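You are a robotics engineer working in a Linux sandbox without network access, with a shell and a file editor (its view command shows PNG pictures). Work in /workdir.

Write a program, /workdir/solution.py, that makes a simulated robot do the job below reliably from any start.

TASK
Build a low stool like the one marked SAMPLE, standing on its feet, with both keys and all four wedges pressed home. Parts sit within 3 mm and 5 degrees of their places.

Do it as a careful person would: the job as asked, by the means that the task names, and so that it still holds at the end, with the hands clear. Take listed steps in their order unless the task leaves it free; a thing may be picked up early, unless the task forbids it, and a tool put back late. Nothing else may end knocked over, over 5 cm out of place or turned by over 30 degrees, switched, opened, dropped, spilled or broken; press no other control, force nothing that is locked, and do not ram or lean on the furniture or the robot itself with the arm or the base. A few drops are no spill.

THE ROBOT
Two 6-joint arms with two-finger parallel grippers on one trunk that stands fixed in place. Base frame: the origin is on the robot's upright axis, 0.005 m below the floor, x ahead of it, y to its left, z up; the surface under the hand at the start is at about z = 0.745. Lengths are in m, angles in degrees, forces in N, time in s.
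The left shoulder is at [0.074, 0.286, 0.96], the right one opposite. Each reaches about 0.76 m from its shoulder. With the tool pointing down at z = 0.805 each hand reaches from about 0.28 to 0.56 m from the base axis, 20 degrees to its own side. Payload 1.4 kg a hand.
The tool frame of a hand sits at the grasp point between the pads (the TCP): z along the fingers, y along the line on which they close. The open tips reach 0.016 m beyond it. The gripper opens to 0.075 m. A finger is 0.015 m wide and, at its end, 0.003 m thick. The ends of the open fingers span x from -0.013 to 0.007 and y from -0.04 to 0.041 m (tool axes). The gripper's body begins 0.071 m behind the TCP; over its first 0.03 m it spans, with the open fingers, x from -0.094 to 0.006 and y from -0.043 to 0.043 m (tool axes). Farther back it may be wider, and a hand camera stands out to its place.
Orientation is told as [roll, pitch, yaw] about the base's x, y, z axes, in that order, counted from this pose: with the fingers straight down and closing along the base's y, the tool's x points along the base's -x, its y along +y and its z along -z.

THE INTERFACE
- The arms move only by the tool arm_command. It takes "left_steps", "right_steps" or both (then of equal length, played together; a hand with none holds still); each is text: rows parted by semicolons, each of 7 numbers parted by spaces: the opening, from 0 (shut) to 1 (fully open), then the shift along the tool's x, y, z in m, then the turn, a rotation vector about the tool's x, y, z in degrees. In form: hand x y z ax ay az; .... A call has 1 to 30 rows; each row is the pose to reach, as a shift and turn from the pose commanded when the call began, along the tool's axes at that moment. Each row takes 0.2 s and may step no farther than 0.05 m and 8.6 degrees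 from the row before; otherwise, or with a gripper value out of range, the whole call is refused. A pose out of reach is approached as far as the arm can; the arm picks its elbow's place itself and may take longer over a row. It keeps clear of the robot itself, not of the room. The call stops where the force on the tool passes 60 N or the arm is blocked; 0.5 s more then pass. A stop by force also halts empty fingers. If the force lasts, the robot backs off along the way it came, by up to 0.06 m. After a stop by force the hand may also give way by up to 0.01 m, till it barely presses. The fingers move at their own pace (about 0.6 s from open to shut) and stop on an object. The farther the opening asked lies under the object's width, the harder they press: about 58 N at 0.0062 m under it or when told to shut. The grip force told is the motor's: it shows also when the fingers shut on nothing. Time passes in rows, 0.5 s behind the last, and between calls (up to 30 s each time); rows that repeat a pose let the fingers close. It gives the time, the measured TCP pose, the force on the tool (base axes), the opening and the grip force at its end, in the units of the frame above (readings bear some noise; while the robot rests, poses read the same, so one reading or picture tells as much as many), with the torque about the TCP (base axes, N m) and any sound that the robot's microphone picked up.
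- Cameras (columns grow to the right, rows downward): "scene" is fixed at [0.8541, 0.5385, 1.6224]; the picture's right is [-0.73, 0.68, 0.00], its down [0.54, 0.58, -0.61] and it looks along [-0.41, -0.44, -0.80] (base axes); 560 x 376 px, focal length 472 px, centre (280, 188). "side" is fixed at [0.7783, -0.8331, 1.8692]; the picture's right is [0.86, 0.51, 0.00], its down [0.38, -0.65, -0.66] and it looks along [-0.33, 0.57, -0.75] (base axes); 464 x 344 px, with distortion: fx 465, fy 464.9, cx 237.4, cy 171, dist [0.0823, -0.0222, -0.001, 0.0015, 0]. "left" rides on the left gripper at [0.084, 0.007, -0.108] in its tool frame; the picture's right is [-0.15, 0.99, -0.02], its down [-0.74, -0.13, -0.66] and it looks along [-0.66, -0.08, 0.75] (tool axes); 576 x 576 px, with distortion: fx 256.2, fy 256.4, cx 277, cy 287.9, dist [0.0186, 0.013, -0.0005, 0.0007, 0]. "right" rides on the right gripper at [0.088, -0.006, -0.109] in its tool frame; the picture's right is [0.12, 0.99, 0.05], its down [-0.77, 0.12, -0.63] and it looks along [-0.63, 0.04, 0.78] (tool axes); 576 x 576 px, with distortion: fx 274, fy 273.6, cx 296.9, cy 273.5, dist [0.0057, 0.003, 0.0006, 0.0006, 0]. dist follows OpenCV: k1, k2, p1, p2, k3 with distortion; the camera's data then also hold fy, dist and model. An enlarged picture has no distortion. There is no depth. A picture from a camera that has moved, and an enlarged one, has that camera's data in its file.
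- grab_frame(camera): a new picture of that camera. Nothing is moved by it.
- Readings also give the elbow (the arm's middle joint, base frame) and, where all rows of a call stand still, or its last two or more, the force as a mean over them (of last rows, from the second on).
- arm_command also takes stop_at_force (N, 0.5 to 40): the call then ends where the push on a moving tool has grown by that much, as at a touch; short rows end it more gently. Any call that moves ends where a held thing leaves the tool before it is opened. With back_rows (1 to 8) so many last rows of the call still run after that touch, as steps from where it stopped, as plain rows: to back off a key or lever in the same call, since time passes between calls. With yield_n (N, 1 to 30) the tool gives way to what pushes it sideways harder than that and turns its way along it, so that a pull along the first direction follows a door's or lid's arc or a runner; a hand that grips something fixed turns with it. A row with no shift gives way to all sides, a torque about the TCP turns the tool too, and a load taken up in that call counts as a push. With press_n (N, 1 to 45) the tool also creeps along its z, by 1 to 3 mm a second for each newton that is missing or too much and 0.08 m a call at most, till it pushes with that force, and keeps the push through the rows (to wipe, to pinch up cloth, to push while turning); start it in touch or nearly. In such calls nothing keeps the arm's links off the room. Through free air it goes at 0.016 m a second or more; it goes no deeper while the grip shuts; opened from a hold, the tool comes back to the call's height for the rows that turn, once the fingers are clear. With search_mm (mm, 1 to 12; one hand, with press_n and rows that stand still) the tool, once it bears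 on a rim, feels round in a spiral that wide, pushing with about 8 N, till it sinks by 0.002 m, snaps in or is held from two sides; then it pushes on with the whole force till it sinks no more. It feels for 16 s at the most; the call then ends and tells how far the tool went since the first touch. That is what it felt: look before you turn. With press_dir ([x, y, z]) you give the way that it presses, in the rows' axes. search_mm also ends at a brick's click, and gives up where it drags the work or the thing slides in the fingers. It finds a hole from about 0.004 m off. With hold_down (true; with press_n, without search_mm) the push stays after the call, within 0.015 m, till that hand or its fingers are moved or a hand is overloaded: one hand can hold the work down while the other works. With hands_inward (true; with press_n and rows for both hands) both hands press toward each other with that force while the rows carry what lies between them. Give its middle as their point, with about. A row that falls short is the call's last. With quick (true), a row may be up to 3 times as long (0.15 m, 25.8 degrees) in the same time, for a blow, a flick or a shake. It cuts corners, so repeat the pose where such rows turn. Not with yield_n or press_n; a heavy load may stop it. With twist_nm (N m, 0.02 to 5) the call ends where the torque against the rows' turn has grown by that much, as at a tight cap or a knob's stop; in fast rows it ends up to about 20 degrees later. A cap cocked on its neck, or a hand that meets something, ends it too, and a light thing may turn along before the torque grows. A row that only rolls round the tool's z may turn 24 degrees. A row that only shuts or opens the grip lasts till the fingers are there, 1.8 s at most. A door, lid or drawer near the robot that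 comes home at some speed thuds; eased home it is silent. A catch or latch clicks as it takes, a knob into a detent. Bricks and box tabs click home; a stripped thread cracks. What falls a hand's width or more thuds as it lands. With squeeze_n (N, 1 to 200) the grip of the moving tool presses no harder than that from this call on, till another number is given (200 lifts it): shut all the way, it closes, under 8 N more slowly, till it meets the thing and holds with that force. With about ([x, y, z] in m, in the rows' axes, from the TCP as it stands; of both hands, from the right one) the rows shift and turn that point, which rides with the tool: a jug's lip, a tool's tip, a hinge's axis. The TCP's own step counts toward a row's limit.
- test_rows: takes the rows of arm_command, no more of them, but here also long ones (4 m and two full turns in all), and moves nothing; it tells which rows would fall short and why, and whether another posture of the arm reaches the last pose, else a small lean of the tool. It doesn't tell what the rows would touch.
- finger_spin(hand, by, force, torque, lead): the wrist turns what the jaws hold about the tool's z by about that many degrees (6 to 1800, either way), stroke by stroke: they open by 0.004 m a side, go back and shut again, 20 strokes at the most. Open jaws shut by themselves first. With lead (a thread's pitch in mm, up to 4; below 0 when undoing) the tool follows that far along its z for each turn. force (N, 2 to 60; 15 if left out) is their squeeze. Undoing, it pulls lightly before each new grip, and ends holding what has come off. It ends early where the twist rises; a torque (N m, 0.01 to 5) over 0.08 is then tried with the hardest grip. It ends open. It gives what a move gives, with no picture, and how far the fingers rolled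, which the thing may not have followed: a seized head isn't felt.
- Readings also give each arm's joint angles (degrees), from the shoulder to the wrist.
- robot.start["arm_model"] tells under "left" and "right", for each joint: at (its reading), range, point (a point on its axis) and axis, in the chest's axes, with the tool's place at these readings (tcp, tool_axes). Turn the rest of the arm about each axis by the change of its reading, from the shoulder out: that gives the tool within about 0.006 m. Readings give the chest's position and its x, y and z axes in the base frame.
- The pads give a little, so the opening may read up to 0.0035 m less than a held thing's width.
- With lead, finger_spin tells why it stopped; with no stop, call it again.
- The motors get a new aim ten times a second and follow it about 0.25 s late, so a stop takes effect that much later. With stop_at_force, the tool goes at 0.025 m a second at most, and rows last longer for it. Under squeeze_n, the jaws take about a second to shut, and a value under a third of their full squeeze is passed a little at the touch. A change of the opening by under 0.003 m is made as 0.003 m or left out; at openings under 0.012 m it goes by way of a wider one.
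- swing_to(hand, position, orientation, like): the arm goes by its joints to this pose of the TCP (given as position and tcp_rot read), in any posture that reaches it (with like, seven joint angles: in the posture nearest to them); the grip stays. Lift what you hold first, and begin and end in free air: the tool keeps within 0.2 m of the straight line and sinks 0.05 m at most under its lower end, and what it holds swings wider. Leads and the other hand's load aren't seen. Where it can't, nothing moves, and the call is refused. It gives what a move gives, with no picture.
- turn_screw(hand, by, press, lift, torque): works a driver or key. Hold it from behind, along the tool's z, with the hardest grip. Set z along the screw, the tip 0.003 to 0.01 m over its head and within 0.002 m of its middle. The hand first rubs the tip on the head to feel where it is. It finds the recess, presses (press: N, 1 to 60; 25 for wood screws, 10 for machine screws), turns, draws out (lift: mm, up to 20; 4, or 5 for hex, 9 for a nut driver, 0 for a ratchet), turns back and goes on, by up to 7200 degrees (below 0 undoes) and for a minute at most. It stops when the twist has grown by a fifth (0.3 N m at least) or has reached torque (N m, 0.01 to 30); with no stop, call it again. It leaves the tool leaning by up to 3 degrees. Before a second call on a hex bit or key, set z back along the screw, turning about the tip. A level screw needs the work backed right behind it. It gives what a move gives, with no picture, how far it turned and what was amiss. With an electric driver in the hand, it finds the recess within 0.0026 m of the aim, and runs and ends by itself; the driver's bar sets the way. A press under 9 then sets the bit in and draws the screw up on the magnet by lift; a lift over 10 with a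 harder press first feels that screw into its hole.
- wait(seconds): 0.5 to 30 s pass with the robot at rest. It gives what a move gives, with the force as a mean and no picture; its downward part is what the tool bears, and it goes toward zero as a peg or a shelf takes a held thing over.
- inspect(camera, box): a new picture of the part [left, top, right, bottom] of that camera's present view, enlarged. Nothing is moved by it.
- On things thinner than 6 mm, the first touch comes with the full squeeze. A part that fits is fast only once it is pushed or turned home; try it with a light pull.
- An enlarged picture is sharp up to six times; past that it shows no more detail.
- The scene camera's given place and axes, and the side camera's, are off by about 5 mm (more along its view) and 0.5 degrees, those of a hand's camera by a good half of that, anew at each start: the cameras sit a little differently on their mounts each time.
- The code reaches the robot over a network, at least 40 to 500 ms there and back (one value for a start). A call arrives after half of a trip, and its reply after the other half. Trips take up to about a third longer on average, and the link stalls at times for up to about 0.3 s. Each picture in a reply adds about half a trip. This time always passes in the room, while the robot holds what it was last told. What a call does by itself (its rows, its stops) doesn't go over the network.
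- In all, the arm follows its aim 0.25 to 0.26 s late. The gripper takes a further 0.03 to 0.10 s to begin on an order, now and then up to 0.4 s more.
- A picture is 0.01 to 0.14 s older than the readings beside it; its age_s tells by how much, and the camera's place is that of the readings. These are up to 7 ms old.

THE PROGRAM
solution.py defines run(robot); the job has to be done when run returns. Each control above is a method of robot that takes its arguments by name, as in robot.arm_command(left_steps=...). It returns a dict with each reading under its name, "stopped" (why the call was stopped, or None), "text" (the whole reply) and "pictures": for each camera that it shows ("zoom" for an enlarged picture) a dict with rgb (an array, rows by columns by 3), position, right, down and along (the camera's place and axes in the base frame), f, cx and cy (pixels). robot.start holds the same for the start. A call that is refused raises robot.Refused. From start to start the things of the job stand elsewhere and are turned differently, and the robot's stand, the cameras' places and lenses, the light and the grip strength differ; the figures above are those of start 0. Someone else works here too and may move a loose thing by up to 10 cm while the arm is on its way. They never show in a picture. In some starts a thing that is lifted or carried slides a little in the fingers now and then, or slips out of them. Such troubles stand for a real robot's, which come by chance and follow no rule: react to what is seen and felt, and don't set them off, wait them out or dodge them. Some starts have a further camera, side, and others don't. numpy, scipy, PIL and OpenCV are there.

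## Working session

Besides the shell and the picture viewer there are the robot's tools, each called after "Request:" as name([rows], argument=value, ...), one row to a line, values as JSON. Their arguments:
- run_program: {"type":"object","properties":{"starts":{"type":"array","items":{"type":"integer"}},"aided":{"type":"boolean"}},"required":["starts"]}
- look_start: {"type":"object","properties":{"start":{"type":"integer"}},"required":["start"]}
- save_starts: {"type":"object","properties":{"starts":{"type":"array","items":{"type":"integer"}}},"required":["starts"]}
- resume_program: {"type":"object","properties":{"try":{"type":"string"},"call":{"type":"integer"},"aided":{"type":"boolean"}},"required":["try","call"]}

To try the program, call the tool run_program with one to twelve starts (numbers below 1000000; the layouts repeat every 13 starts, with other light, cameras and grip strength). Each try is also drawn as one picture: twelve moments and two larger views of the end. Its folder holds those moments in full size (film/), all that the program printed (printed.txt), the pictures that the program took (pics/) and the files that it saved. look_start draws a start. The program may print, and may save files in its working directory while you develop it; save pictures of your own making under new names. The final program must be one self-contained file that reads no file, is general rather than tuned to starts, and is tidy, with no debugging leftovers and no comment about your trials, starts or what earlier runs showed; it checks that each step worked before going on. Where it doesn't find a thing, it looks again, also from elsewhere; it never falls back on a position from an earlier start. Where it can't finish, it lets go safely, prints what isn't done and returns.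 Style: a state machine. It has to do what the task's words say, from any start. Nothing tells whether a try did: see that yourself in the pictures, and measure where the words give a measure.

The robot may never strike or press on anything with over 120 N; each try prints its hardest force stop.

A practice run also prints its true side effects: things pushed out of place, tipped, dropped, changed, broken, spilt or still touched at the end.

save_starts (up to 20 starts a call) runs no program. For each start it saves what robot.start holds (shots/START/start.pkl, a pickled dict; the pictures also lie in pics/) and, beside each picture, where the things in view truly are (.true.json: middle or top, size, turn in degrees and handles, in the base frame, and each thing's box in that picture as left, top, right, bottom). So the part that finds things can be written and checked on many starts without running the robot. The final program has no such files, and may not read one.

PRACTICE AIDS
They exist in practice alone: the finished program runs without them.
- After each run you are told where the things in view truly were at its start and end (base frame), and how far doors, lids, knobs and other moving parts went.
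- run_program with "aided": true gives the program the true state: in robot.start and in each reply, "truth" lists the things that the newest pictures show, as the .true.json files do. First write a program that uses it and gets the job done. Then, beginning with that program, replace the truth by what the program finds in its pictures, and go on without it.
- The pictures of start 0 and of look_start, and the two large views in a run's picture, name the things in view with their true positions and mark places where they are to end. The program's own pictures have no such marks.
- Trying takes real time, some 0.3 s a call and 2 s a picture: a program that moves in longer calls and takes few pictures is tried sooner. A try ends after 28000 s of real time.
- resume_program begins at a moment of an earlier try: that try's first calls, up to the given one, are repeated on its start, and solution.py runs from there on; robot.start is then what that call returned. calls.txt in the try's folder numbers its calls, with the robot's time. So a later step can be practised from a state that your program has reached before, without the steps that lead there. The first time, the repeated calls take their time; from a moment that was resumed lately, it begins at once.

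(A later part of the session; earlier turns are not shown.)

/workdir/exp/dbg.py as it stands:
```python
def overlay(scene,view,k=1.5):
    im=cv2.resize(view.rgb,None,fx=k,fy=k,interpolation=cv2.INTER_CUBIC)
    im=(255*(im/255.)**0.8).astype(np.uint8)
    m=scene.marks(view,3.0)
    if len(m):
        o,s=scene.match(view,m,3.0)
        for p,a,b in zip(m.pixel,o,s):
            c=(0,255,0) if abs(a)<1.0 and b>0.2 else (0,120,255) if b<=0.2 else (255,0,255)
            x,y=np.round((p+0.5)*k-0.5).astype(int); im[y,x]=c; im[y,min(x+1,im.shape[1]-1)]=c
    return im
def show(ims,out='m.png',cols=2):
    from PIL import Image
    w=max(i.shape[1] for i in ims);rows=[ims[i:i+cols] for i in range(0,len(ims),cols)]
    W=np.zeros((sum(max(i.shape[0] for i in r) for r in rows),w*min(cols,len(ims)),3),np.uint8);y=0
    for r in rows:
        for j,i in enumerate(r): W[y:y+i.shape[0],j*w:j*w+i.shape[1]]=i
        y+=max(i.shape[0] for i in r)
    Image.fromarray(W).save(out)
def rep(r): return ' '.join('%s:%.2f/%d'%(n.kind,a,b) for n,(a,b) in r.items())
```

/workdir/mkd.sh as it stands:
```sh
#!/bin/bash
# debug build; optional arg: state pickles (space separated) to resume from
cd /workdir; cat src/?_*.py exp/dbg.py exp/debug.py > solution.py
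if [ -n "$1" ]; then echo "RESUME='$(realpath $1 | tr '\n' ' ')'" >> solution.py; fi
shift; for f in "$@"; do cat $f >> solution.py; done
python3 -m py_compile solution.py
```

```bash
cd /workdir && grep -n "tool_pose(" src/*.py | grep -v "def " | awk -F'tool_pose' '{print $2}' | cut -c1-70 | head -12; for f in src/*.py; do grep -v '^\s*if DEBUG' $f | awk -v f=$(basename $f) 'length>125 {print f": "$0}'; done; grep -n "\.slot\b" src/*.py exp/d*.py | wc -l
```

```text
((0.42, 0.3 * self.side, 0.85))
((*point[:2] + (x, y), self.floor() + 0.22), yaw, tilt) for x, y, yaw,
(apply(lie, np.array(point) * scale / 1000), yaw, tilt) @ pose(-PAD)
((x / 1000, 0, 0), yaw, tilt) @ pose(np.negative(tip)), 0.0, (x / 6) *
((0, 0, 0), yaw, tilt) @ pose(-PAD), 0.056, (tilt / 32) ** 2) for yaw 
((0.29, 0.34 * arm.side, 1.02), -turn * arm.side, 15), [*wary, *self.r
((x, y * arm.side, z), yaw * arm.side, tilt))
c_parts.py:     seat = [box(-140, 140, 6, 62, 134, 152)] + mirrored([box(85, 105, 19, 49, 152, 154), box(85.5, 104.5, 31, 37, 154, 172)], X)
c_parts.py: RESTS = {"foot": [np.eye(3), rot(Y, 90), rot(Y, 180)], "board": [np.eye(3), rot(X, 90)], "stretcher": [np.eye(3), rot(X, 90)],
d_vision.py:         """Update the estimate from pictures taken at one moment, with or without a first step; return each thing's agreement."""
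f_rig.py:         return np.sum(view.inside(pixels, 5) & (local[:, 2] > 0.03) & (self.scene.cast(view, pixels)[0] > local[:, 2] - span / 2)) >= 2
f_rig.py:                 if unit(sight) @ camera[:3, 2] > 0.8 and self.room(arm, [inverse(arm.hand, T)], FULL_OPENING, things)[0] > 0.015:
f_rig.py:                     own = [Solid(shape, size, poses[0]) for (shape, size, poses), _ in arm.hand_bodies(T[None], FULL_OPENING)]
f_rig.py:                     depths = np.min([shape.cast(apply(inv(U), camera[:3, 3]) / size, (around - camera[:3, 3]) @ U[:3, :3] / size)[0]
f_rig.py:             chosen.append(max(options, key=lambda option: option[0] + min([np.linalg.norm(option[3] - other[3]) for other in chosen] + [0.8])))
f_rig.py:                 need = np.min([[gap - 0.002 + 0.15 * distance(T, end) for T in tools] for gap, end in zip(at_ends, ends)], axis=0)
f_rig.py:                 if len(part) and np.any(self.room(arm, part, opening, obstacles, carried, margin) < np.minimum(need, margin) - 1e-6):
f_rig.py:                 middle = (first + last) / 2 + (attempt > 20) * self.random.normal((0, -20, 5, 0, 0, 0), (15, 15, 20, 20, 10, 30))
g_find.py:         """Look in a view for the missing things on the bench, and pose those that are found. Lost parts may lie on any face."""
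g_find.py:             turns = np.repeat(turns, 20, axis=0) @ turned(steps[..., 3:].reshape(-1, 3) * (0.5 + np.ptp(cloud, axis=0) / radius))
g_find.py:                 if scores[index].max() > 0.15 and all(distance(twin, U) > radius / 4 or angle_between(twin, U) > 25 for U in found):
h_plan.py:         return all(clearances(Solid(finger, 1.0, T[None] @ pose(side * opening / 2 * Y)), [Solid(SHAPES[kind], scale, lie)], 0.002) > 0.0015
h_plan.py:     keys = [Slot("key", (109.8 * side, 0, 59.6), (0, 0, 44), (0, 0, 24), lean=3.6 * side, host=stretcher) for side in (-1, 1)]
h_plan.py:     wedges = [Slot("wedge", (end.place[0], y, 138), (0, 0, 24), (0, 0, 6), host=end) for end in (first, second) for y in (-34, 34)]
h_plan.py:             options += [(costs[g], arm, flip, flip @ grasps.T[g], grasps.width[g]) for g in np.flatnonzero(np.isfinite(costs))]
h_plan.py:                 opening = self.opening_for(arm, start @ flip, grasp, width, [*obstacles, *wary, self.solid(kind, start)], margin)
h_plan.py:                 if self.rig.room(arm, inverse(arm.hand, way @ T), width, obstacles, limit=0.003).min() > 0.0015 + margin.room:
h_plan.py:         x, y, yaw = (axis.ravel() for axis in np.meshgrid(np.arange(0.2, 0.65, 0.015), np.arange(-0.3, 0.31, 0.015), np.arange(0, 360, 10)))
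h_plan.py:                     plan = self.choose(kind, start, np.array([lifted(spot, 0.04), spot]), arms, others, self.rig.busy(), margin)
h_plan.py:             later = crowding + np.min([(lying[arm] + (lying[arm] + later[:, None]).min(0, initial=np.inf)).min(1) for arm in arms], axis=0)
h_plan.py:         """A plan that sets a part down in easy reach, rolled by some degrees toward its next face so that it drops onto that."""
h_plan.py:                 free = (clearances(self.solid(kind, spots), others, 0.02) > 0.018) & (self.on_bench(self.footprint(kind, start), spots) > 0)
i_skill.py:             self.scene.loosen(node, millimetres * np.array([1, 0.05, 1]), millimetres * np.array([0.1, 1.4, 0.1]), holder.tool.T)
i_skill.py:         """Views from some hands, and close ones round a point from all cameras that see it; anew if a hand stirs meanwhile."""
i_skill.py:         """Fetch a part and set it on the bench at the end of a plan's way; on an edge, it is pressed down till it is let go."""
j_job.py:             for node in gone(self.hands.compare(views, [node for node in shifted_things if self.rig.bench in node.chain()], 30)):
j_job.py:         fast = [arm.load for arm in self.rig.arms.values()] + list(self.hands.towed) + [slot.part for slot in self.slots[:5] if self.threaded]
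j_job.py:         """A part that is found again stays in its slot only if it is about where it was; one that fell into its hole stays there."""
j_job.py:         strays = sorted((stray for view in views for stray in finder.stray_wood(view, thing.kind)), key=lambda stray: -stray[0])
j_job.py:         plan = next(filter(None, (planner.handier(part, layout, roll) for roll in (71, 66, 0))), None) or planner.tug(part, layout)
j_job.py:         return [slot for slot, T in homes.items() if distance(slot.part.world(), T) > 0.015 or angle_between(slot.part.world(), T) > 12]
j_job.py:         return [np.sign(slot.place[0]) * (inv(self.home(slot, self.slots[3])) @ slot.part.world() @ self.hands.mm(0, 0, 54))[0, 3]
j_job.py:         """Allow that the stool has slid on the bench and that its joints have worked; the stretcher rests in its mortises."""
j_job.py:             return self.seat(slot) @ pose(gap * X) @ hands.mm(*height * Z + aside * tight) @ pose(R=rot(np.cross(Z, tight), tilt))
j_job.py:             return arm.leeway(tool) > 1 and rig.room(arm, [inverse(arm.hand, tool)], arm.gripped + slack, rig.things())[0] > 0.001
j_job.py:         tilts = [next((side * tilt for tilt in (11, 8, 5) if has_room(at(rim - 5, 0, side * tilt))), 2 * side) for side in (1, -1)]
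12
```

```bash
cd /workdir && ./mkd.sh && rm -rf runs/03[4-9]_*/pics runs/04[0-5]_*/pics && du -sh runs
```

```text
12G	runs
```

Request:
run_program(starts=[40,44,51,52,53,54,55,56,57,58], aided=true)

```text
start 40: the program ran to its end; ended at 1048 s after 831 calls; force stops 0; side effects: none; picture: runs/059_start40/film.png
truly, at the start (base frame, m): stool stretcher middle [0.504, -0.264, 0.759], turned -7.0 degrees; stool end middle [0.541, -0.368, 0.812], turned -95.0 degrees; stool foot middle [0.591, -0.017, 0.75], turned 129.0 degrees; seat board middle [0.538, 0.144, 0.747], turned 3.0 degrees; tusk key middle [0.407, -0.385, 0.772], turned -95.0 degrees; stool end middle [0.534, -0.443, 0.812], turned -95.0 degrees; stool foot middle [0.631, 0.421, 0.75], turned 98.0 degrees; seat board middle [0.588, 0.245, 0.747], turned 165.0 degrees; tusk key middle [0.402, -0.441, 0.772], turned -95.0 degrees; tenon wedge middle [0.36, -0.336, 0.763], turned -95.0 degrees; tenon wedge middle [0.356, -0.381, 0.763], turned -95.0 degrees; tenon wedge middle [0.351, -0.426, 0.763], turned -95.0 degrees; tenon wedge middle [0.347, -0.471, 0.763], turned -95.0 degrees
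truly, at the end (base frame, m): stool stretcher middle [0.428, -0.119, 0.811], turned 89.0 degrees; stool end middle [0.43, -0.03, 0.814], turned -91.0 degrees; stool foot middle [0.429, -0.029, 0.75], turned 89.0 degrees; seat board middle [0.396, -0.119, 0.873], turned -91.0 degrees; tusk key middle [0.43, -0.014, 0.824], turned 89.0 degrees; stool end middle [0.427, -0.209, 0.814], turned -91.0 degrees; stool foot middle [0.427, -0.209, 0.75], turned 90.0 degrees; seat board middle [0.461, -0.12, 0.873], turned 89.0 degrees; tusk key middle [0.427, -0.225, 0.824], turned -90.0 degrees; tenon wedge middle [0.398, -0.03, 0.886], turned -91.0 degrees; tenon wedge middle [0.462, -0.03, 0.886], turned -91.0 degrees; tenon wedge middle [0.395, -0.208, 0.886], turned -91.0 degrees; tenon wedge middle [0.459, -0.209, 0.886], turned -91.0 degrees
Done: the stool is built.

start 44: the program ran to its end; ended at 1192 s after 957 calls; force stops 0; side effects: none; picture: runs/059_start44/film.png
truly, at the start (base frame, m): stool stretcher middle [0.44, -0.108, 0.757], turned -17.0 degrees; stool end middle [0.493, -0.331, 0.81], turned -97.0 degrees; stool foot middle [0.463, 0.048, 0.748], turned 77.0 degrees; seat board middle [0.459, 0.22, 0.745], turned -4.0 degrees; tusk key middle [0.359, -0.345, 0.77], turned -97.0 degrees; stool end middle [0.484, -0.406, 0.81], turned -97.0 degrees; stool foot middle [0.369, 0.403, 0.748], turned -16.0 degrees; seat board middle [0.542, 0.29, 0.745], turned -3.0 degrees; tusk key middle [0.352, -0.401, 0.77], turned -97.0 degrees; tenon wedge middle [0.313, -0.295, 0.761], turned -97.0 degrees; tenon wedge middle [0.307, -0.34, 0.761], turned -97.0 degrees; tenon wedge middle [0.302, -0.384, 0.761], turned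 -97.0 degrees; tenon wedge middle [0.297, -0.429, 0.761], turned -97.0 degrees
truly, at the end (base frame, m): stool stretcher middle [0.384, -0.096, 0.81], turned 89.0 degrees; stool end middle [0.385, -0.006, 0.812], turned -91.0 degrees; stool foot middle [0.382, -0.185, 0.748], turned 89.0 degrees; seat board middle [0.351, -0.096, 0.871], turned -91.0 degrees; tusk key middle [0.385, 0.009, 0.822], turned -91.0 degrees; stool end middle [0.382, -0.185, 0.812], turned 89.0 degrees; stool foot middle [0.385, -0.006, 0.748], turned -91.0 degrees; seat board middle [0.415, -0.097, 0.871], turned -91.0 degrees; tusk key middle [0.382, -0.201, 0.821], turned 89.0 degrees; tenon wedge middle [0.353, -0.007, 0.884], turned -90.0 degrees; tenon wedge middle [0.417, -0.008, 0.884], turned -91.0 degrees; tenon wedge middle [0.35, -0.185, 0.883], turned -92.0 degrees; tenon wedge middle [0.414, -0.186, 0.883], turned -90.0 degrees
!! [78] stopped in row 16 (right hand): the held thing left the tool; the commanded pose is now th ['clear_site', 'move', 'carry'] ['foot']
!! lost foot [83]
!! found foot moved 5 turned 2 up [  0.   0. 100.] low -0 [91]
Done: the stool is built.

start 51: the program ran to its end; ended at 1195 s after 972 calls; force stops 0; side effects: none; picture: runs/059_start51/film.png
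truly, at the start (base frame, m): stool stretcher middle [0.467, -0.015, 0.752], turned -82.0 degrees; stool end middle [0.596, -0.25, 0.806], turned -93.0 degrees; stool foot middle [0.582, 0.079, 0.742], turned 60.0 degrees; seat board middle [0.536, 0.236, 0.739], turned -10.0 degrees; tusk key middle [0.464, -0.273, 0.765], turned -93.0 degrees; stool end middle [0.592, -0.328, 0.806], turned -93.0 degrees; stool foot middle [0.572, 0.483, 0.742], turned -81.0 degrees; seat board middle [0.549, 0.358, 0.739], turned -3.0 degrees; tusk key middle [0.461, -0.331, 0.765], turned -93.0 degrees; tenon wedge middle [0.413, -0.224, 0.756], turned -93.0 degrees; tenon wedge middle [0.411, -0.271, 0.756], turned -93.0 degrees; tenon wedge middle [0.408, -0.317, 0.756], turned -93.0 degrees; tenon wedge middle [0.406, -0.364, 0.756], turned -93.0 degrees
truly, at the end (base frame, m): stool stretcher middle [0.458, -0.046, 0.806], turned -91.0 degrees; stool end middle [0.459, 0.046, 0.808], turned -91.0 degrees; stool foot middle [0.457, -0.138, 0.742], turned 89.0 degrees; seat board middle [0.425, -0.046, 0.869], turned -91.0 degrees; tusk key middle [0.459, 0.063, 0.819], turned -91.0 degrees; stool end middle [0.457, -0.138, 0.808], turned -91.0 degrees; stool foot middle [0.46, 0.047, 0.742], turned -91.0 degrees; seat board middle [0.491, -0.047, 0.869], turned -91.0 degrees; tusk key middle [0.457, -0.154, 0.818], turned 90.0 degrees; tenon wedge middle [0.427, 0.046, 0.882], turned -91.0 degrees; tenon wedge middle [0.492, 0.045, 0.882], turned -90.0 degrees; tenon wedge middle [0.424, -0.137, 0.882], turned -91.0 degrees; tenon wedge middle [0.49, -0.139, 0.882], turned -91.0 degrees
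Done: the stool is built.

start 52: the program ran to its end; ended at 1296 s after 846 calls; force stops 0; side effects: none; picture: runs/059_start52/film.png
truly, at the start (base frame, m): stool stretcher middle [0.498, -0.254, 0.767], turned 179.0 degrees; stool end middle [0.473, -0.36, 0.822], turned -96.0 degrees; stool foot middle [0.365, 0.092, 0.757], turned -158.0 degrees; seat board middle [0.44, -0.083, 0.754], turned 40.0 degrees; tusk key middle [0.34, -0.376, 0.78], turned -96.0 degrees; stool end middle [0.465, -0.439, 0.822], turned -96.0 degrees; stool foot middle [0.546, 0.133, 0.757], turned 173.0 degrees; seat board middle [0.358, 0.399, 0.754], turned 81.0 degrees; tusk key middle [0.334, -0.435, 0.78], turned -96.0 degrees; tenon wedge middle [0.291, -0.324, 0.771], turned -96.0 degrees; tenon wedge middle [0.286, -0.371, 0.771], turned -96.0 degrees; tenon wedge middle [0.281, -0.418, 0.771], turned -96.0 degrees; tenon wedge middle [0.276, -0.466, 0.771], turned -96.0 degrees
truly, at the end (base frame, m): stool stretcher middle [0.365, -0.092, 0.822], turned -89.0 degrees; stool end middle [0.365, 0.002, 0.824], turned -89.0 degrees; stool foot middle [0.365, 0.002, 0.757], turned -89.0 degrees; seat board middle [0.399, -0.092, 0.886], turned 91.0 degrees; tusk key middle [0.364, 0.018, 0.835], turned 91.0 degrees; stool end middle [0.367, -0.186, 0.824], turned -90.0 degrees; stool foot middle [0.367, -0.186, 0.757], turned -89.0 degrees; seat board middle [0.332, -0.093, 0.886], turned -89.0 degrees; tusk key middle [0.367, -0.203, 0.834], turned 90.0 degrees; tenon wedge middle [0.331, 0.001, 0.899], turned -90.0 degrees; tenon wedge middle [0.398, 0.002, 0.899], turned -89.0 degrees; tenon wedge middle [0.333, -0.186, 0.899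], turned -90.0 degrees; tenon wedge middle [0.4, -0.186, 0.899], turned -89.0 degrees
!! [72] the foot isn't where it should be ['clear_site', 'move', 'fetch'] []
!! lost foot [76]
!! found foot moved 74 turned 0 up [ -0.  -0. 100.] low -0 [83]
!! [113] the end isn't where it should be ['fetch_part', 'fetch', 'examine'] ['end']
Done: the stool is built.

start 53: the program ran to its end; ended at 1193 s after 931 calls; force stops 0; side effects: none; picture: runs/059_start53/film.png
truly, at the start (base frame, m): stool stretcher middle [0.504, -0.264, 0.759], turned -7.0 degrees; stool end middle [0.541, -0.368, 0.812], turned -95.0 degrees; stool foot middle [0.591, -0.017, 0.75], turned 129.0 degrees; seat board middle [0.538, 0.144, 0.747], turned 3.0 degrees; tusk key middle [0.407, -0.385, 0.772], turned -95.0 degrees; stool end middle [0.534, -0.443, 0.812], turned -95.0 degrees; stool foot middle [0.631, 0.421, 0.75], turned 98.0 degrees; seat board middle [0.588, 0.245, 0.747], turned 165.0 degrees; tusk key middle [0.402, -0.441, 0.772], turned -95.0 degrees; tenon wedge middle [0.36, -0.336, 0.763], turned -95.0 degrees; tenon wedge middle [0.356, -0.381, 0.763], turned -95.0 degrees; tenon wedge middle [0.351, -0.426, 0.763], turned -95.0 degrees; tenon wedge middle [0.347, -0.471, 0.763], turned -95.0 degrees
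truly, at the end (base frame, m): stool stretcher middle [0.431, -0.123, 0.811], turned 94.0 degrees; stool end middle [0.425, -0.033, 0.814], turned -87.0 degrees; stool foot middle [0.424, -0.033, 0.75], turned 92.0 degrees; seat board middle [0.399, -0.125, 0.873], turned -86.0 degrees; tusk key middle [0.424, -0.018, 0.824], turned 94.0 degrees; stool end middle [0.438, -0.213, 0.814], turned 93.0 degrees; stool foot middle [0.437, -0.213, 0.75], turned 93.0 degrees; seat board middle [0.463, -0.122, 0.873], turned 94.0 degrees; tusk key middle [0.439, -0.228, 0.824], turned -86.0 degrees; tenon wedge middle [0.393, -0.035, 0.886], turned -87.0 degrees; tenon wedge middle [0.457, -0.032, 0.886], turned -87.0 degrees; tenon wedge middle [0.406, -0.214, 0.886], turned -87.0 degrees; tenon wedge middle [0.47, -0.211, 0.886], turned 93.0 degrees
!! [758] stopped in row 6 (right hand): the held thing left the tool; the commanded pose is now the ['fetch_part', 'fetch', 'glide'] ['wedge']
!! lost wedge [763]
!! found wedge moved 19 turned 86 up [ 0.5 99.7  7.2] low 21 [789]
!! [864] the wedge isn't where it should be ['start_pin', 'leave_pin', 'examine'] []
!! lost wedge [868]
!! found wedge moved 11 turned 4 up [  0.7   0.1 100. ] low 132 [893]
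Done: the stool is built.

start 54: the program ran to its end; ended at 1469 s after 1086 calls; force stops 0; side effects: none; picture: runs/059_start54/film.png
truly, at the start (base frame, m): stool stretcher middle [0.605, 0.14, 0.758], turned -99.0 degrees; stool end middle [0.622, -0.1, 0.81], turned -83.0 degrees; stool foot middle [0.477, 0.062, 0.748], turned 9.0 degrees; seat board middle [0.53, 0.407, 0.746], turned 35.0 degrees; tusk key middle [0.495, -0.144, 0.771], turned -83.0 degrees; stool end middle [0.631, -0.173, 0.81], turned -83.0 degrees; stool foot middle [0.385, 0.656, 0.748], turned -111.0 degrees; seat board middle [0.493, 0.553, 0.746], turned 12.0 degrees; tusk key middle [0.501, -0.2, 0.771], turned -83.0 degrees; tenon wedge middle [0.439, -0.107, 0.761], turned -83.0 degrees; tenon wedge middle [0.444, -0.152, 0.761], turned -83.0 degrees; tenon wedge middle [0.449, -0.196, 0.761], turned -83.0 degrees; tenon wedge middle [0.455, -0.24, 0.761], turned -83.0 degrees
truly, at the end (base frame, m): stool stretcher middle [0.446, 0.061, 0.809], turned 103.0 degrees; stool end middle [0.427, 0.147, 0.811], turned -78.0 degrees; stool foot middle [0.427, 0.148, 0.748], turned 102.0 degrees; seat board middle [0.415, 0.055, 0.87], turned -77.0 degrees; tusk key middle [0.424, 0.163, 0.822], turned -78.0 degrees; stool end middle [0.465, -0.025, 0.811], turned -78.0 degrees; stool foot middle [0.466, -0.025, 0.748], turned -78.0 degrees; seat board middle [0.477, 0.068, 0.87], turned -77.0 degrees; tusk key middle [0.469, -0.04, 0.822], turned 103.0 degrees; tenon wedge middle [0.396, 0.14, 0.882], turned -77.0 degrees; tenon wedge middle [0.458, 0.154, 0.882], turned -78.0 degrees; tenon wedge middle [0.435, -0.031, 0.882], turned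 -77.0 degrees; tenon wedge middle [0.496, -0.018, 0.882], turned -77.0 degrees
!! [78] stopped in row 6 (left hand): the held thing left the tool; the commanded pose is now the  ['clear_site', 'move', 'fetch'] ['foot']
!! lost foot [81]
!! found foot moved 3 turned 2 up [ -0.  -0. 100.] low -0 [91]
!! [806] stopped in row 10 (left hand): the held thing left the tool; the commanded pose is now the ['lay_board', 'carry', 'go'] ['board']
!! lost board [809]
!! found board moved 64 turned 11 up [  0.   0. 100.] low -0 [819]
Done: the stool is built.

start 55: the program ran to its end; ended at 1101 s after 832 calls; force stops 0; side effects: none; picture: runs/059_start55/film.png
truly, at the start (base frame, m): stool stretcher middle [0.446, 0.048, 0.755], turned -151.0 degrees; stool end middle [0.485, -0.203, 0.808], turned -94.0 degrees; stool foot middle [0.546, 0.198, 0.745], turned -137.0 degrees; seat board middle [0.441, 0.336, 0.743], turned -4.0 degrees; tusk key middle [0.352, -0.224, 0.768], turned -94.0 degrees; stool end middle [0.48, -0.279, 0.808], turned -94.0 degrees; stool foot middle [0.512, 0.515, 0.745], turned 66.0 degrees; seat board middle [0.441, 0.434, 0.743], turned 174.0 degrees; tusk key middle [0.349, -0.281, 0.768], turned -94.0 degrees; tenon wedge middle [0.303, -0.175, 0.759], turned -94.0 degrees; tenon wedge middle [0.3, -0.221, 0.759], turned -94.0 degrees; tenon wedge middle [0.297, -0.267, 0.759], turned -94.0 degrees; tenon wedge middle [0.294, -0.313, 0.759], turned -94.0 degrees
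truly, at the end (base frame, m): stool stretcher middle [0.351, 0.002, 0.808], turned -90.0 degrees; stool end middle [0.351, 0.093, 0.81], turned -90.0 degrees; stool foot middle [0.351, -0.088, 0.745], turned -90.0 degrees; seat board middle [0.318, 0.002, 0.87], turned -90.0 degrees; tusk key middle [0.351, 0.109, 0.821], turned -90.0 degrees; stool end middle [0.351, -0.089, 0.81], turned -90.0 degrees; stool foot middle [0.35, 0.094, 0.745], turned 90.0 degrees; seat board middle [0.383, 0.002, 0.87], turned 90.0 degrees; tusk key middle [0.351, -0.105, 0.821], turned -90.0 degrees; tenon wedge middle [0.318, 0.093, 0.883], turned -90.0 degrees; tenon wedge middle [0.383, 0.093, 0.883], turned -90.0 degrees; tenon wedge middle [0.318, -0.089, 0.883], turned -90.0 degrees; tenon wedge middle [0.383, -0.088, 0.883], turned -89.0 degrees
Done: the stool is built.

start 56: the program ran to its end; ended at 723 s after 456 calls; force stops 0; side effects: none; picture: runs/059_start56/film.png
truly, at the start (base frame, m): stool stretcher middle [0.63, 0.028, 0.763], turned -162.0 degrees; stool end middle [0.637, -0.086, 0.816], turned -77.0 degrees; stool foot middle [0.438, 0.346, 0.754], turned 0.0 degrees; seat board middle [0.516, 0.183, 0.751], turned 0.0 degrees; tusk key middle [0.516, -0.144, 0.777], turned -77.0 degrees; stool end middle [0.654, -0.16, 0.816], turned -77.0 degrees; stool foot middle [0.404, 0.596, 0.754], turned -36.0 degrees; seat board middle [0.438, 0.502, 0.751], turned 26.0 degrees; tusk key middle [0.528, -0.199, 0.777], turned -77.0 degrees; tenon wedge middle [0.455, -0.112, 0.767], turned -77.0 degrees; tenon wedge middle [0.465, -0.156, 0.767], turned -77.0 degrees; tenon wedge middle [0.475, -0.201, 0.767], turned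 -77.0 degrees; tenon wedge middle [0.485, -0.245, 0.767], turned -77.0 degrees
truly, at the end (base frame, m): stool stretcher middle [0.615, 0.172, 0.754], turned -162.0 degrees; stool end middle [0.416, 0.268, 0.818], turned -79.0 degrees; stool foot middle [0.445, 0.023, 0.754], turned 93.0 degrees; seat board middle [0.55, 0.318, 0.751], turned 98.0 degrees; tusk key middle [0.516, -0.144, 0.777], turned -77.0 degrees; stool end middle [0.654, -0.16, 0.816], turned -77.0 degrees; stool foot middle [0.416, 0.268, 0.754], turned -79.0 degrees; seat board middle [0.438, 0.502, 0.751], turned 26.0 degrees; tusk key middle [0.528, -0.199, 0.777], turned -77.0 degrees; tenon wedge middle [0.455, -0.112, 0.767], turned -77.0 degrees; tenon wedge middle [0.465, -0.156, 0.767], turned -77.0 degrees; tenon wedge middle [0.475, -0.201, 0.767], turned -77.0 degrees; tenon wedge middle [0.485, -0.245, 0.767], turned -77.0 degrees
!! [52] the board isn't where it should be ['clear_site', 'move', 'fetch'] []
!! lost board [56]
!! found board moved 76 turned 0 up [ -0.   0. 100.] low -0 [63]
!! [108] stopped in row 4 (left hand): the held thing left the tool; the commanded pose is now the  ['clear_site', 'move', 'carry'] ['foot']
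!! lost foot [111]
!! found foot moved 52 turned 91 up [-100.    0.   -0.] low -0 [121]
!! [217] stopped in row 5 (right hand): the held thing left the tool; the commanded pose is now the ['fit_stretcher', 'carry', 'go'] ['end', 'stretcher']
!! lost stretcher [225]
!! found stretcher moved 39 turned 90 up [  -0. -100.   -0.] low -0 [233]
!! [252] the stretcher isn't where it should be ['tip_part', 'move', 'watch'] ['end']
!! lost stretcher [260]
!! found stretcher moved 16 turned 90 up [ -0. 100.  -0.] low -0 [267]
!! [276] stopped in row 6 (right hand): the held thing left the tool; the commanded pose is now the ['tip_part', 'move', 'fetch'] ['end', 'stretcher']
!! lost stretcher [284]
!! found stretcher moved 4 turned 0 up [  0. 100.  -0.] low -0 [292]
!! [310] the stretcher isn't where it should be ['tip_part', 'move', 'watch'] ['end']
!! lost stretcher [316]
!! found stretcher moved 16 turned 90 up [  0. 100.  -0.] low -0 [323]
!! [343] the stretcher isn't where it should be ['tip_part', 'move', 'watch'] ['end']
!! lost stretcher [349]
!! found stretcher moved 19 turned 90 up [  0. 100.  -0.] low -0 [356]
!! [375] the stretcher isn't where it should be ['tip_part', 'move', 'watch'] ['end']
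!! lost stretcher [383]
!! found stretcher moved 58 turned 90 up [  -0. -100.    0.] low -0 [390]
!! [429] the stretcher isn't where it should be ['tip_part', 'move', 'watch'] ['end']
!! lost stretcher [437]
!! found stretcher moved 15 turned 90 up [  0. 100.   0.] low -0 [444]
Not done; not built in: stretcher, end, key, key, board, board, wedge, wedge, wedge, wedge; not in its place: foot, foot, end.

start 57: the program ran to its end; ended at 1552 s after 880 calls; force stops 0; side effects: none; picture: runs/059_start57/film.png
truly, at the start (base frame, m): stool stretcher middle [0.44, -0.108, 0.757], turned -17.0 degrees; stool end middle [0.493, -0.332, 0.81], turned -97.0 degrees; stool foot middle [0.463, 0.048, 0.748], turned 77.0 degrees; seat board middle [0.459, 0.22, 0.745], turned -4.0 degrees; tusk key middle [0.359, -0.345, 0.77], turned -97.0 degrees; stool end middle [0.484, -0.406, 0.81], turned -97.0 degrees; stool foot middle [0.369, 0.403, 0.748], turned -16.0 degrees; seat board middle [0.542, 0.289, 0.745], turned -3.0 degrees; tusk key middle [0.352, -0.401, 0.77], turned -97.0 degrees; tenon wedge middle [0.313, -0.295, 0.761], turned -97.0 degrees; tenon wedge middle [0.307, -0.34, 0.761], turned -97.0 degrees; tenon wedge middle [0.302, -0.384, 0.761], turned -97.0 degrees; tenon wedge middle [0.297, -0.429, 0.761], turned -97.0 degrees
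truly, at the end (base frame, m): stool stretcher middle [0.377, -0.112, 0.809], turned 94.0 degrees; stool end middle [0.37, -0.023, 0.812], turned -86.0 degrees; stool foot middle [0.383, -0.201, 0.748], turned 94.0 degrees; seat board middle [0.345, -0.114, 0.871], turned -86.0 degrees; tusk key middle [0.37, -0.007, 0.822], turned -87.0 degrees; stool end middle [0.383, -0.201, 0.812], turned 94.0 degrees; stool foot middle [0.37, -0.022, 0.748], turned -86.0 degrees; seat board middle [0.409, -0.11, 0.871], turned -86.0 degrees; tusk key middle [0.384, -0.217, 0.821], turned 94.0 degrees; tenon wedge middle [0.338, -0.025, 0.883], turned -87.0 degrees; tenon wedge middle [0.402, -0.021, 0.883], turned -86.0 degrees; tenon wedge middle [0.351, -0.204, 0.883], turned -86.0 degrees; tenon wedge middle [0.415, -0.199, 0.883], turned -85.0 degrees
!! [34] the stretcher isn't where it should be ['clear_site', 'move', 'fetch'] []
!! lost stretcher [39]
!! found stretcher moved 93 turned 1 up [  0.   0. 100.] low -0 [46]
!! [738] the wedge isn't where it should be ['fetch_part', 'fetch', 'take'] []
!! lost wedge [743]
!! found wedge moved 5 turned 2 up [  0.2   0.4 100. ] low 8 [767]
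Done: the stool is built.

start 58: the program ran to its end; ended at 1069 s after 824 calls; force stops 0; side effects: none; picture: runs/059_start58/film.png
truly, at the start (base frame, m): stool stretcher middle [0.457, -0.335, 0.76], turned -17.0 degrees; stool end middle [0.434, -0.446, 0.814], turned -102.0 degrees; stool foot middle [0.495, -0.199, 0.75], turned 16.0 degrees; seat board middle [0.472, 0.013, 0.747], turned -7.0 degrees; tusk key middle [0.3, -0.449, 0.773], turned -102.0 degrees; stool end middle [0.419, -0.522, 0.814], turned -102.0 degrees; stool foot middle [0.532, 0.315, 0.75], turned 1.0 degrees; seat board middle [0.57, 0.122, 0.747], turned -11.0 degrees; tusk key middle [0.288, -0.505, 0.773], turned -102.0 degrees; tenon wedge middle [0.257, -0.394, 0.764], turned -102.0 degrees; tenon wedge middle [0.248, -0.439, 0.764], turned -102.0 degrees; tenon wedge middle [0.238, -0.484, 0.764], turned -102.0 degrees; tenon wedge middle [0.229, -0.53, 0.764], turned -102.0 degrees
truly, at the end (base frame, m): stool stretcher middle [0.367, -0.135, 0.814], turned 80.0 degrees; stool end middle [0.383, -0.045, 0.816], turned -100.0 degrees; stool foot middle [0.383, -0.045, 0.75], turned 80.0 degrees; seat board middle [0.399, -0.141, 0.877], turned 80.0 degrees; tusk key middle [0.386, -0.029, 0.825], turned 80.0 degrees; stool end middle [0.351, -0.226, 0.816], turned -100.0 degrees; stool foot middle [0.351, -0.225, 0.75], turned -100.0 degrees; seat board middle [0.335, -0.129, 0.877], turned -100.0 degrees; tusk key middle [0.348, -0.242, 0.826], turned 79.0 degrees; tenon wedge middle [0.351, -0.039, 0.889], turned 80.0 degrees; tenon wedge middle [0.415, -0.051, 0.889], turned 80.0 degrees; tenon wedge middle [0.318, -0.22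, 0.889], turned -100.0 degrees; tenon wedge middle [0.383, -0.231, 0.889], turned -100.0 degrees
Done: the stool is built.
```

```bash
cd /workdir; awk '/STATE tip_part call 23/{on=1} /STATE search call 260/{exit} on' runs/059_start56/log.txt | cut -c1-200 | sed 's/  */ /g'; awk '$1>=243 && $1<=252' runs/059_start56/readings.txt | sed 's/  */ /g' | cut -c1-220; cat looks.py; ls runs/059_start56/pics | grep -v json | sed -n '150,200p' | tr '\n' ' '
```

```text
STATE tip_part call 235 real 402 cpu 63 scale 0.947 floor 742.8
 tip options 7 [12.5 13.8 15.9 21.3 23.5]
 PLAN stretcher right at [ 0. 4.7 20.8] close z tilt 0 to [598. 81.3 752.5] 66
 look 73 [237] R stretcher 0.99/111 e[-0.5 1.2 0.1] z0.0 t90 r:chi2/1.7mm low: key rack:0.27/11
 look 74 [239] R stretcher 0.99/131 e[-0.6 1.2 0.2] z0.0 t90 r:chi3/1.1mm low: 
 look 75 [245] R stretcher 1.00/127 e[-0.5 1.1 0.3] z42.0 t90 r:chi1/1.3mm low: 
 look 76 [247] R stretcher 0.98/111 e[-0. 1.8 0.2] z41.0 t19 r:chi4/1.6mm low: 
 look 77 [252] R stretcher 0.12/130 e[-23.6 13.6 9.8] z0.0 t90 r:chi2/0.7mm low: 
Setback in tip_part: the stretcher isn't where it should be
!! [252] the stretcher isn't where it should be ['tip_part', 'move', 'watch'] ['end']
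STATE recover call 252 real 440 cpu 65 scale 0.947 floor 742.9
 look 78 [257] Lcs end 0.88/194 e[-0.2 1.5 0.9] z6.0 t1 l:chi1/0.5mm low: stretcher:0.46/11
!! lost stretcher [260]
STATE next_step call 260 real 454 cpu 66 scale 0.947 floor 743.0
 look 79 [262] cs low: 
STATE search call 262 real 455 cpu 67 scale 0.947 floor 743.0
 look 80 [267] csLR l:chi1/0.4mm r:chi0/0.3mm low: 
 stretcher 0.99 [604.8 84.9] 68 rest 1 best 0.73
 stretcher 0.98 [621.4 64.3] 64 rest 0 best 0.73
 stretcher 0.98 [643.3 69. ] -112 rest 1 best 0.73
 stretcher 0.92 [610.2 41.8] 64 rest 0 best 0.73
 stretcher 0.9 [632.6 92.3] 64 rest 0 best 0.73
 stretcher 0.79 [581.1 49.3] 68 rest 1 best 0.74
 stretcher 0.78 [667. 128.3] -112 rest 1 best 0.74
 stretcher 0.77 [619.6 33.5] -112 rest 1 best 0.74
 stretcher 0.75 [629.5 134.5] 61 rest 1 best 0.74
 spots [[ 621.2 70.3 754.3]
 [ 676.4 -278.7 743. ]]
!! found stretcher moved 16 turned 90 up [ -0. 100. -0.] low -0 [267]
STATE next_step call 267 real 468 cpu 69 scale 0.947 floor 743.0
 look 81 [269] cs low: 
STATE tip_part call 269 real 472 cpu 70 scale 0.947 floor 743.0
 tip options 0 []
 tip options 19 [15.7 15.9 16.3 16.5 16.9]
 PLAN stretcher right at [-47.3 4.7 20.8] close z tilt 0 to [659.6 55.7 753.6] 44
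 look 82 [271] R stretcher 0.90/117 e[-0.3 1.6 0.3] z0.0 t90 r:chi4/2.3mm low: 
 look 83 [273] R stretcher 0.92/113 e[-0.2 1.7 0.4] z0.0 t90 r:chi16/3.0mm low: 
 >> [276] stopped in row 6 (right hand): the held thing left the tool; the commanded pose is now the measured one
Setback in tip_part: stopped in row 6 (right hand): the held thing left the tool; the commanded pose is now the measured one
!! [276] stopped in row 6 (right hand): the held thing left the tool; the commanded pose is now the ['tip_part', 'move', 'fetch'] ['end', 'stretcher']
STATE recover call 276 real 490 cpu 71 scale 0.947 floor 743.0
 MOVED end in left tool 0.81->0.85/241 [0.1 0.5 0. ] [ 0.3 -0.1 0.1] slid_down
 look 84 [281] LRs end 0.85/245 e[-0.1 1.4 0.2] z6.0 t1 l:chi3/0.9mm r:chi3/1.8mm low: stretcher:0.07/101
!! lost stretcher [284]
STATE next_step call 285 real 506 cpu 73 scale 0.947 floor 743.0
 look 85 [287] cs low: 
STATE search call 287 real 508 cpu 74 scale 0.947 floor 743.0
 look 86 [292] csLR l:chi0/0.1mm r:chi2/0.4mm low: 
 stretcher 0.99 [604.7 84.8] 68 rest 1 best 0.75
 stretcher 0.98 [621.4 58.6] 64 rest 0 best 0.75
 stretcher 0.96 [643.2 68.9] -112 rest 1 best 0.75
 stretcher 0.92 [610.1 41.7] 64 rest 0 best 0.75
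 stretcher 0.9 [632.6 81. ] 64 rest 0 best 0.75
 stretcher 0.79 [581. 37.4] 68 rest 1 best 0.77
 stretcher 0.78 [619.5 21.5] -112 rest 1 best 0.77
 stretcher 0.78 [665.9 102.3] -119 rest 1 best 0.77
 stretcher 0.76 [629.5 134.4] 61 rest 1 best 0.77
 spots [[621. 65.1 754.3]
 [695.3 334.1 743. ]]
!! found stretcher moved 4 turned 0 up [ 0. 100. -0.] low -0 [292]
STATE next_step call 292 real 517 cpu 76 scale 0.947 floor 743.0
 look 87 [294] cs low: 
STATE tip_part call 294 real 520 cpu 76 scale 0.947 floor 742.9
 tip options 0 []
 tip options 19 [15.5 15.7 16. 16.2 16.6]
 PLAN stretcher right at [-47.3 4.7 20.8] close z tilt 0 to [659.6 55.7 753.6] 44
 look 88 [296] R stretcher 0.92/120 e[-1. 0.9 0.3] z0.0 t90 r:chi3/1.9mm low: 
 look 89 [298] R stretcher 0.91/111 e[-0.9 1.1 0.3] z0.0 t90 r:chi19/3.2mm low: 
 look 90 [303] R stretcher 0.93/104 e[-0.2 2. 0.4] z35.0 t91 r:chi2/1.5mm low: 
 look 91 [305] R stretcher 0.98/104 e[0.1 1.6 0.8] z38.0 t24 r:chi2/1.6mm low: 
 look 92 [310] R stretcher 0.10/139 e[-24.1 24.4 9.9] z0.0 t90 r:chi4/1.9mm low: board:0.53/6
Setback in tip_part: the stretcher isn't where it should be
!! [310] the stretcher isn't where it should be ['tip_part', 'move', 'watch'] ['end']
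STATE recover call 310 real 555 cpu 79 scale 0.947 floor 743.1
 look 93 [314] Ls end 0.87/162 e[0.3 1.4 0.5] z6.0 t2 l:chi1/0.4mm low: 
!! lost stretcher [316]
STATE next_step call 316 real 567 cpu 80 scale 0.947 floor 743.1
 look 94 [318] cs low: 
STATE search call 318 real 568 cpu 80 scale 0.947 floor 743.1
 look 95 [323] csLR l:chi0/0.1mm r:chi1/0.4mm low: 
 stretcher 0.98 [677.5 25. ] 44 rest 0 best 0.6
 stretcher 0.97 [669.7 57.2] 41 rest 1 best 0.81
 stretcher 0.97 [696.8 25.6] -139 rest 1 best 0.81
 stretcher 0.94 [694.4 41.8] 44 rest 0 best 0.81
 stretcher 0.89 [660.7 8.1] 40 rest 0 best 0.81
 stretcher 0.81 [734.1 62.8] -133 rest 1 best 0.81
 stretcher 0.79 [705.3 92.8] 41 rest 1 best 0.81
 stretcher 0.78 [634.2 21.7] 41 rest 1 best 0.81
 stretcher 0.78 [674.9 -8.3] -133 rest 1 best 0.81
 spots [[682.4 33.8 754.4]
 [443.9 205.7 743.1]]
!! found stretcher moved 16 turned 90 up [ 0. 100. -0.] low -0 [323]
STATE next_step call 323 real 578 cpu 82 scale 0.947 floor 743.1
 look 96 [325] cs low: 
STATE tip_part call 325 real 581 cpu 83 scale 0.947 floor 743.1
 tip options 0 []
 tip options 19 [17.7 18. 18.3 18.5 18.9]
 PLAN stretcher right at [-47.3 4.7 20.8] close z tilt 0 to [659.6 55.7 753.7] 44
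 look 97 [327] R stretcher 0.89/114 e[-0.7 1.5 0. ] z0.0 t90 r:chi3/1.4mm low: 
 look 98 [329] R stretcher 0.91/99 e[-0.5 1.6 -0.9] z0.0 t90 r:chi5/1.7mm low: 
 look 99 [333] R stretcher 0.80/89 e[ 0. 1.8 -0.7] z38.0 t90 r:chi1/0.3mm low: 
 look 100 [335] R stretcher 0.95/88 e[-0.5 1.3 -1. ] z32.0 t24 r:chi0/0.6mm low: 
 look 101 [343] R stretcher 0.10/142 e[-25.1 27.4 8.7] z0.0 t90 r:chi4/2.0mm low: 
Setback in tip_part: the stretcher isn't where it should be
!! [343] the stretcher isn't where it should be ['tip_part', 'move', 'watch'] ['end']
STATE recover call 343 real 618 cpu 86 scale 0.947 floor 741.8
 look 102 [347] Ls end 0.87/162 e[ 0.1 1.4 -0.4] z6.0 t2 l:chi1/0.3mm low: 
!! lost stretcher [349]
STATE next_step call 349 real 628 cpu 87 scale 0.947 floor 741.8
 look 103 [351] cs low: 
STATE search call 351 real 629 cpu 87 scale 0.947 floor 741.8
 look 104 [356] csLR l:chi0/0.1mm r:chi1/0.4mm low: 
 stretcher 0.97 [683.2 25.1] 40 rest 0 best 0.6
 stretcher 0.97 [669.8 45.5] 41 rest 1 best 0.77
 stretcher 0.97 [696.9 13.8] -139 rest 1 best 0.77
 stretcher 0.93 [700.1 41.9] 40 rest 0 best 0.77
 stretcher 0.89 [666.4 8.2] 44 rest 0 best 0.77
 stretcher 0.84 [722.4 51.1] -133 rest 1 best 0.77
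 stretcher 0.81 [705.4 81.1] 41 rest 1 best 0.77
 stretcher 0.78 [634.3 21.8] 41 rest 1 best 0.8
 stretcher 0.75 [663.1 -20. ] -133 rest 1 best 0.8
 spots [[683.6 30.5 753.2]
 [452.4 -80.4 741.8]]
!! found stretcher moved 19 turned 90 up [ 0. 100. -0.] low -0 [356]
STATE next_step call 356 real 640 cpu 89 scale 0.947 floor 741.8
 look 105 [358] cs low: 
STATE tip_part call 358 real 643 cpu 89 scale 0.947 floor 741.8
 tip options 0 []
 tip options 18 [17.2 17.5 17.9 18.1 18.3]
 PLAN stretcher right at [-47.3 4.7 20.8] close z tilt 0 to [659.6 55.7 752.4] 44
 look 106 [360] R stretcher 0.91/113 e[-0.3 1.2 -0.9] z0.0 t90 r:chi1/0.8mm low: 
 MOVED stretcher in bench 0.82->0.93/91 [-0.8 -0. 0.3] [ 0. 0.1 -0. ] shoved
 look 107 [362] R stretcher 0.93/92 e[-0.9 0.3 -1.1] z0.0 t90 r:chi11/2.3mm low: end rack:0.25/60
 look 108 [368] R stretcher 0.81/87 e[-0.4 1.1 -0.7] z42.0 t90 r:chi6/1.4mm low: 
 look 109 [370] R stretcher 0.96/88 e[-0.5 2. -0.9] z38.0 t24 r:chi2/1.7mm low: 
 look 110 [375] R stretcher 0.11/144 e[-23.1 25.4 8.4] z0.0 t90 r:chi3/2.1mm low: 
Setback in tip_part: the stretcher isn't where it should be
!! [375] the stretcher isn't where it should be ['tip_part', 'move', 'watch'] ['end']
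STATE recover call 375 real 678 cpu 92 scale 0.947 floor 741.6
 look 111 [380] Lcs end 0.88/209 e[-0. 1.6 -1.4] z6.0 t2 l:chi1/0.4mm low: 
!! lost stretcher [383]
STATE next_step call 383 real 694 cpu 94 scale 0.947 floor 741.6
 look 112 [385] cs low: 
STATE search call 385 real 695 cpu 94 scale 0.947 floor 741.6
 look 113 [390] csLR l:chi0/0.2mm r:chi1/0.5mm low: 
 stretcher 0.98 [696.9 25.7] -139 rest 1 best 0.84
 stretcher 0.98 [669.8 57.4] 41 rest 1 best 0.84
 stretcher 0.97 [677.6 25.1] 40 rest 0 best 0.84
 stretcher 0.93 [694.5 41.9] 40 rest 0 best 0.84
 stretcher 0.9 [660.8 8.3] 40 rest 0 best 0.84
 stretcher 0.85 [732.5 49.4] -139 rest 1 best 0.84
 stretcher 0.83 [705.4 81.1] 41 rest 1 best 0.84
 stretcher 0.8 [634.3 21.8] 41 rest 1 best 0.84
 stretcher 0.76 [661.4 -9.9] -139 rest 1 best 0.84
 spots [[ 682.2 33.3 752.9]
 [ 501.5 -481.6 741.6]]
!! found stretcher moved 58 turned 90 up [ -0. -100. 0.] low -0 [390]
STATE next_step call 390 real 705 cpu 96 scale 0.947 floor 741.6
 look 114 [392] cs low: 
STATE tip_part call 392 real 708 cpu 96 scale 0.947 floor 741.6
 tip options 0 []
 tip options 0 []
 tip options 0 []
 PLAN stretcher right at [47.3 4.7 20.8] close z tilt 0 to [670.8 -13.9 752.9] -159
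 look 115 [394] R stretcher 0.93/149 e[-0.4 2. -1.1] z0.0 t90 r:chi1/0.6mm low: 
 look 116 [396] R stretcher 0.87/138 e[-0.2 2. -1. ] z0.0 t90 r:chi3/0.5mm low: 
 look 117 [400] R stretcher 0.91/95 e[-0. 1.3 -1.2] z32.0 t89 r:chi3/1.6mm low: 
 look 118 [402] R stretcher 0.92/94 e[-0.4 1.9 -0.1] z36.0 t90 r:chi2/1.2mm low: 
 look 119 [409] R stretcher 0.98/108 e[-0.2 1.1 -1. ] z0.0 t90 r:chi0/0.5mm low: 
STATE next_step call 409 real 743 cpu 100 scale 0.947 floor 741.6
 look 120 [411] cs low: 
STATE tip_part call 411 real 745 cpu 100 scale 0.947 floor 741.6
 tip options 0 []
 tip options 35 [11. 12.2 12.4 12.4 13.1]
 PLAN stretcher right at [23.7 4.7 20.8] close z tilt 0 to [621.6 144.8 752.3] -162
 look 121 [413] R stretcher 0.95/108 e[-0.2 1.1 -1. ] z0.0 t90 r:chi4/1.4mm low: 
 look 122 [415] R stretcher 1.00/168 e[-0.3 1.1 -1. ] z0.0 t90 r:chi1/0.5mm low: 
 look 123 [422] R stretcher 1.00/150 e[-0.2 1.5 -1.3] z36.0 t90 r:chi2/1.5mm low: 
 look 124 [424] R stretcher 0.99/128 e[ 0.1 1.6 -1.4] z40.0 t155 r:chi2/1.5mm low: 
 look 125 [429] R stretcher 0.08/116 e[ 6.9 -28.1 8.5] z0.0 t90 r:chi1/1.1mm low: foot:0.00/17
Setback in tip_part: the stretcher isn't where it should be
!! [429] the stretcher isn't where it should be ['tip_part', 'move', 'watch'] ['end']
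STATE recover call 429 real 776 cpu 103 scale 0.947 floor 741.7
 look 126 [434] Lcs end 0.90/242 e[ 0.2 1. -0.3] z7.0 t2 l:chi1/0.2mm low: stretcher:0.05/98 foot:0.16/46
!! lost stretcher [437]
STATE next_step call 437 real 789 cpu 105 scale 0.947 floor 741.7
 look 127 [439] cs low: foot:0.49/10
STATE search call 439 real 790 cpu 105 scale 0.947 floor 741.7
 look 128 [444] csLR l:chi0/0.1mm r:chi1/0.4mm low: foot:0.37/82
 stretcher 0.97 [619.4 152.3] -160 rest 1 best 0.84
 stretcher 0.97 [615.8 165.4] 20 rest 0 best 0.84
 stretcher 0.97 [605. 191.4] 20 rest 1 best 0.84
 stretcher 0.9 [638.3 176.6] 20 rest 0 best 0.84
 stretcher 0.88 [599. 154.1] 20 rest 0 best 0.84
 stretcher 0.82 [640.6 215.1] 20 rest 1 best 0.84
 stretcher 0.81 [655. 176.] -160 rest 1 best 0.84
 stretcher 0.74 [572. 140.4] -160 rest 1 best 0.84
 stretcher 0.73 [557.6 179.5] 20 rest 1 best 0.84
 spots [[614.9 173.7 753. ]
 [497.4 568.8 741.6]]
!! found stretcher moved 15 turned 90 up [ 0. 100. 0.] low -0 [444]
STATE next_step call 444 real 800 cpu 107 scale 0.947 floor 741.6
 look 129 [446] cs low: foot:0.39/40
STATE tip_part call 446 real 804 cpu 108 scale 0.947 floor 741.6
 tip options 0 []
 tip options 0 []
 tip options 0 []
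 look 130 [450] L end 0.83/95 e[ 0.2 1. -0.5] z6.0 t0 l:chi3/0.8mm low: foot:0.24/40
Not done; not built in: stretcher, end, key, key, board, board, wedge, wedge, wedge, wedge; not in its place: foot, foot, end.
243 arm_command rows [('r', 6)] r p[597.7 -36.2 766.5] F[5.6 2.9 0.2] w41.0 g53
244 arm_command rows [('r', 6)] r p[596.8 -38.2 810. ] F[ 0.5 0.9 -3.1] w41.0 g53
246 arm_command rows [('r', 24)] r p[597.2 82.3 808.5] F[-4.2 -4.5 1.1] w41.0 g52
248 arm_command rows [('r', 5)] r p[599.8 79.5 770.8] F[-4.1 -4.2 2.3] w41.0 g53
249 arm_command rows [('r', 4)] r p[600.7 78.3 765.3] F[-5.3 -2.4 7.6] w41.0 g53
250 arm_command rows [('r', 4)] r p[602.2 78.1 769.9] F[-4.2 -1.1 7.7] w49.7 g0
251 arm_command rows [('r', 6)] r p[564.4 99.6 786.9] F[ 4.1 4.7 -3.8] w50.0 g0
import sys
from PIL import Image
# usage: looks.py run look[:view] ...   -> tiles, 3 per row
d=sys.argv[1]; ims=[]
for k in sys.argv[2:]:
    n,_,v=k.partition(':'); im=Image.open('runs/%s/look%03d.jpg'%(d,int(n)))
    for j in (map(int,v) if v else range(im.width//576)):
        ims.append(im.crop((576*(j%3),576*(j//3),576*(j%3+1),576*(j//3+1))))
M=Image.new('RGB',(576*min(3,len(ims)),576*((len(ims)+2)//3)))
for j,i in enumerate(ims): M.paste(i,(576*(j%3),576*(j//3)))
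M.save('m.png')
340_right.png 343_left.png 344_zoom.png 347_scene.png 348_side.png 350_scene.png 351_side.png 352_left.png 353_right.png 354_scene.png 355_side.png 357_right.png 359_right.png 363_right.png 365_right.png 374_right.png 377_left.png 378_zoom.png 381_scene.png 382_side.png 384_scene.png 385_side.png 386_left.png 387_right.png 388_scene.png 389_side.png 391_right.png 393_right.png 399_right.png 401_right.png 407_right.png 410_left.png 411_zoom.png 412_zoom.png 416_scene.png 417_side.png 419_scene.png 420_side.png 421_left.png 422_right.png 423_scene.png 424_side.png 426_right.png 428_right.png 432_right.png 434_right.png 441_right.png 442_scene.png 443_side.png 445_right.png 447_right.png 
```

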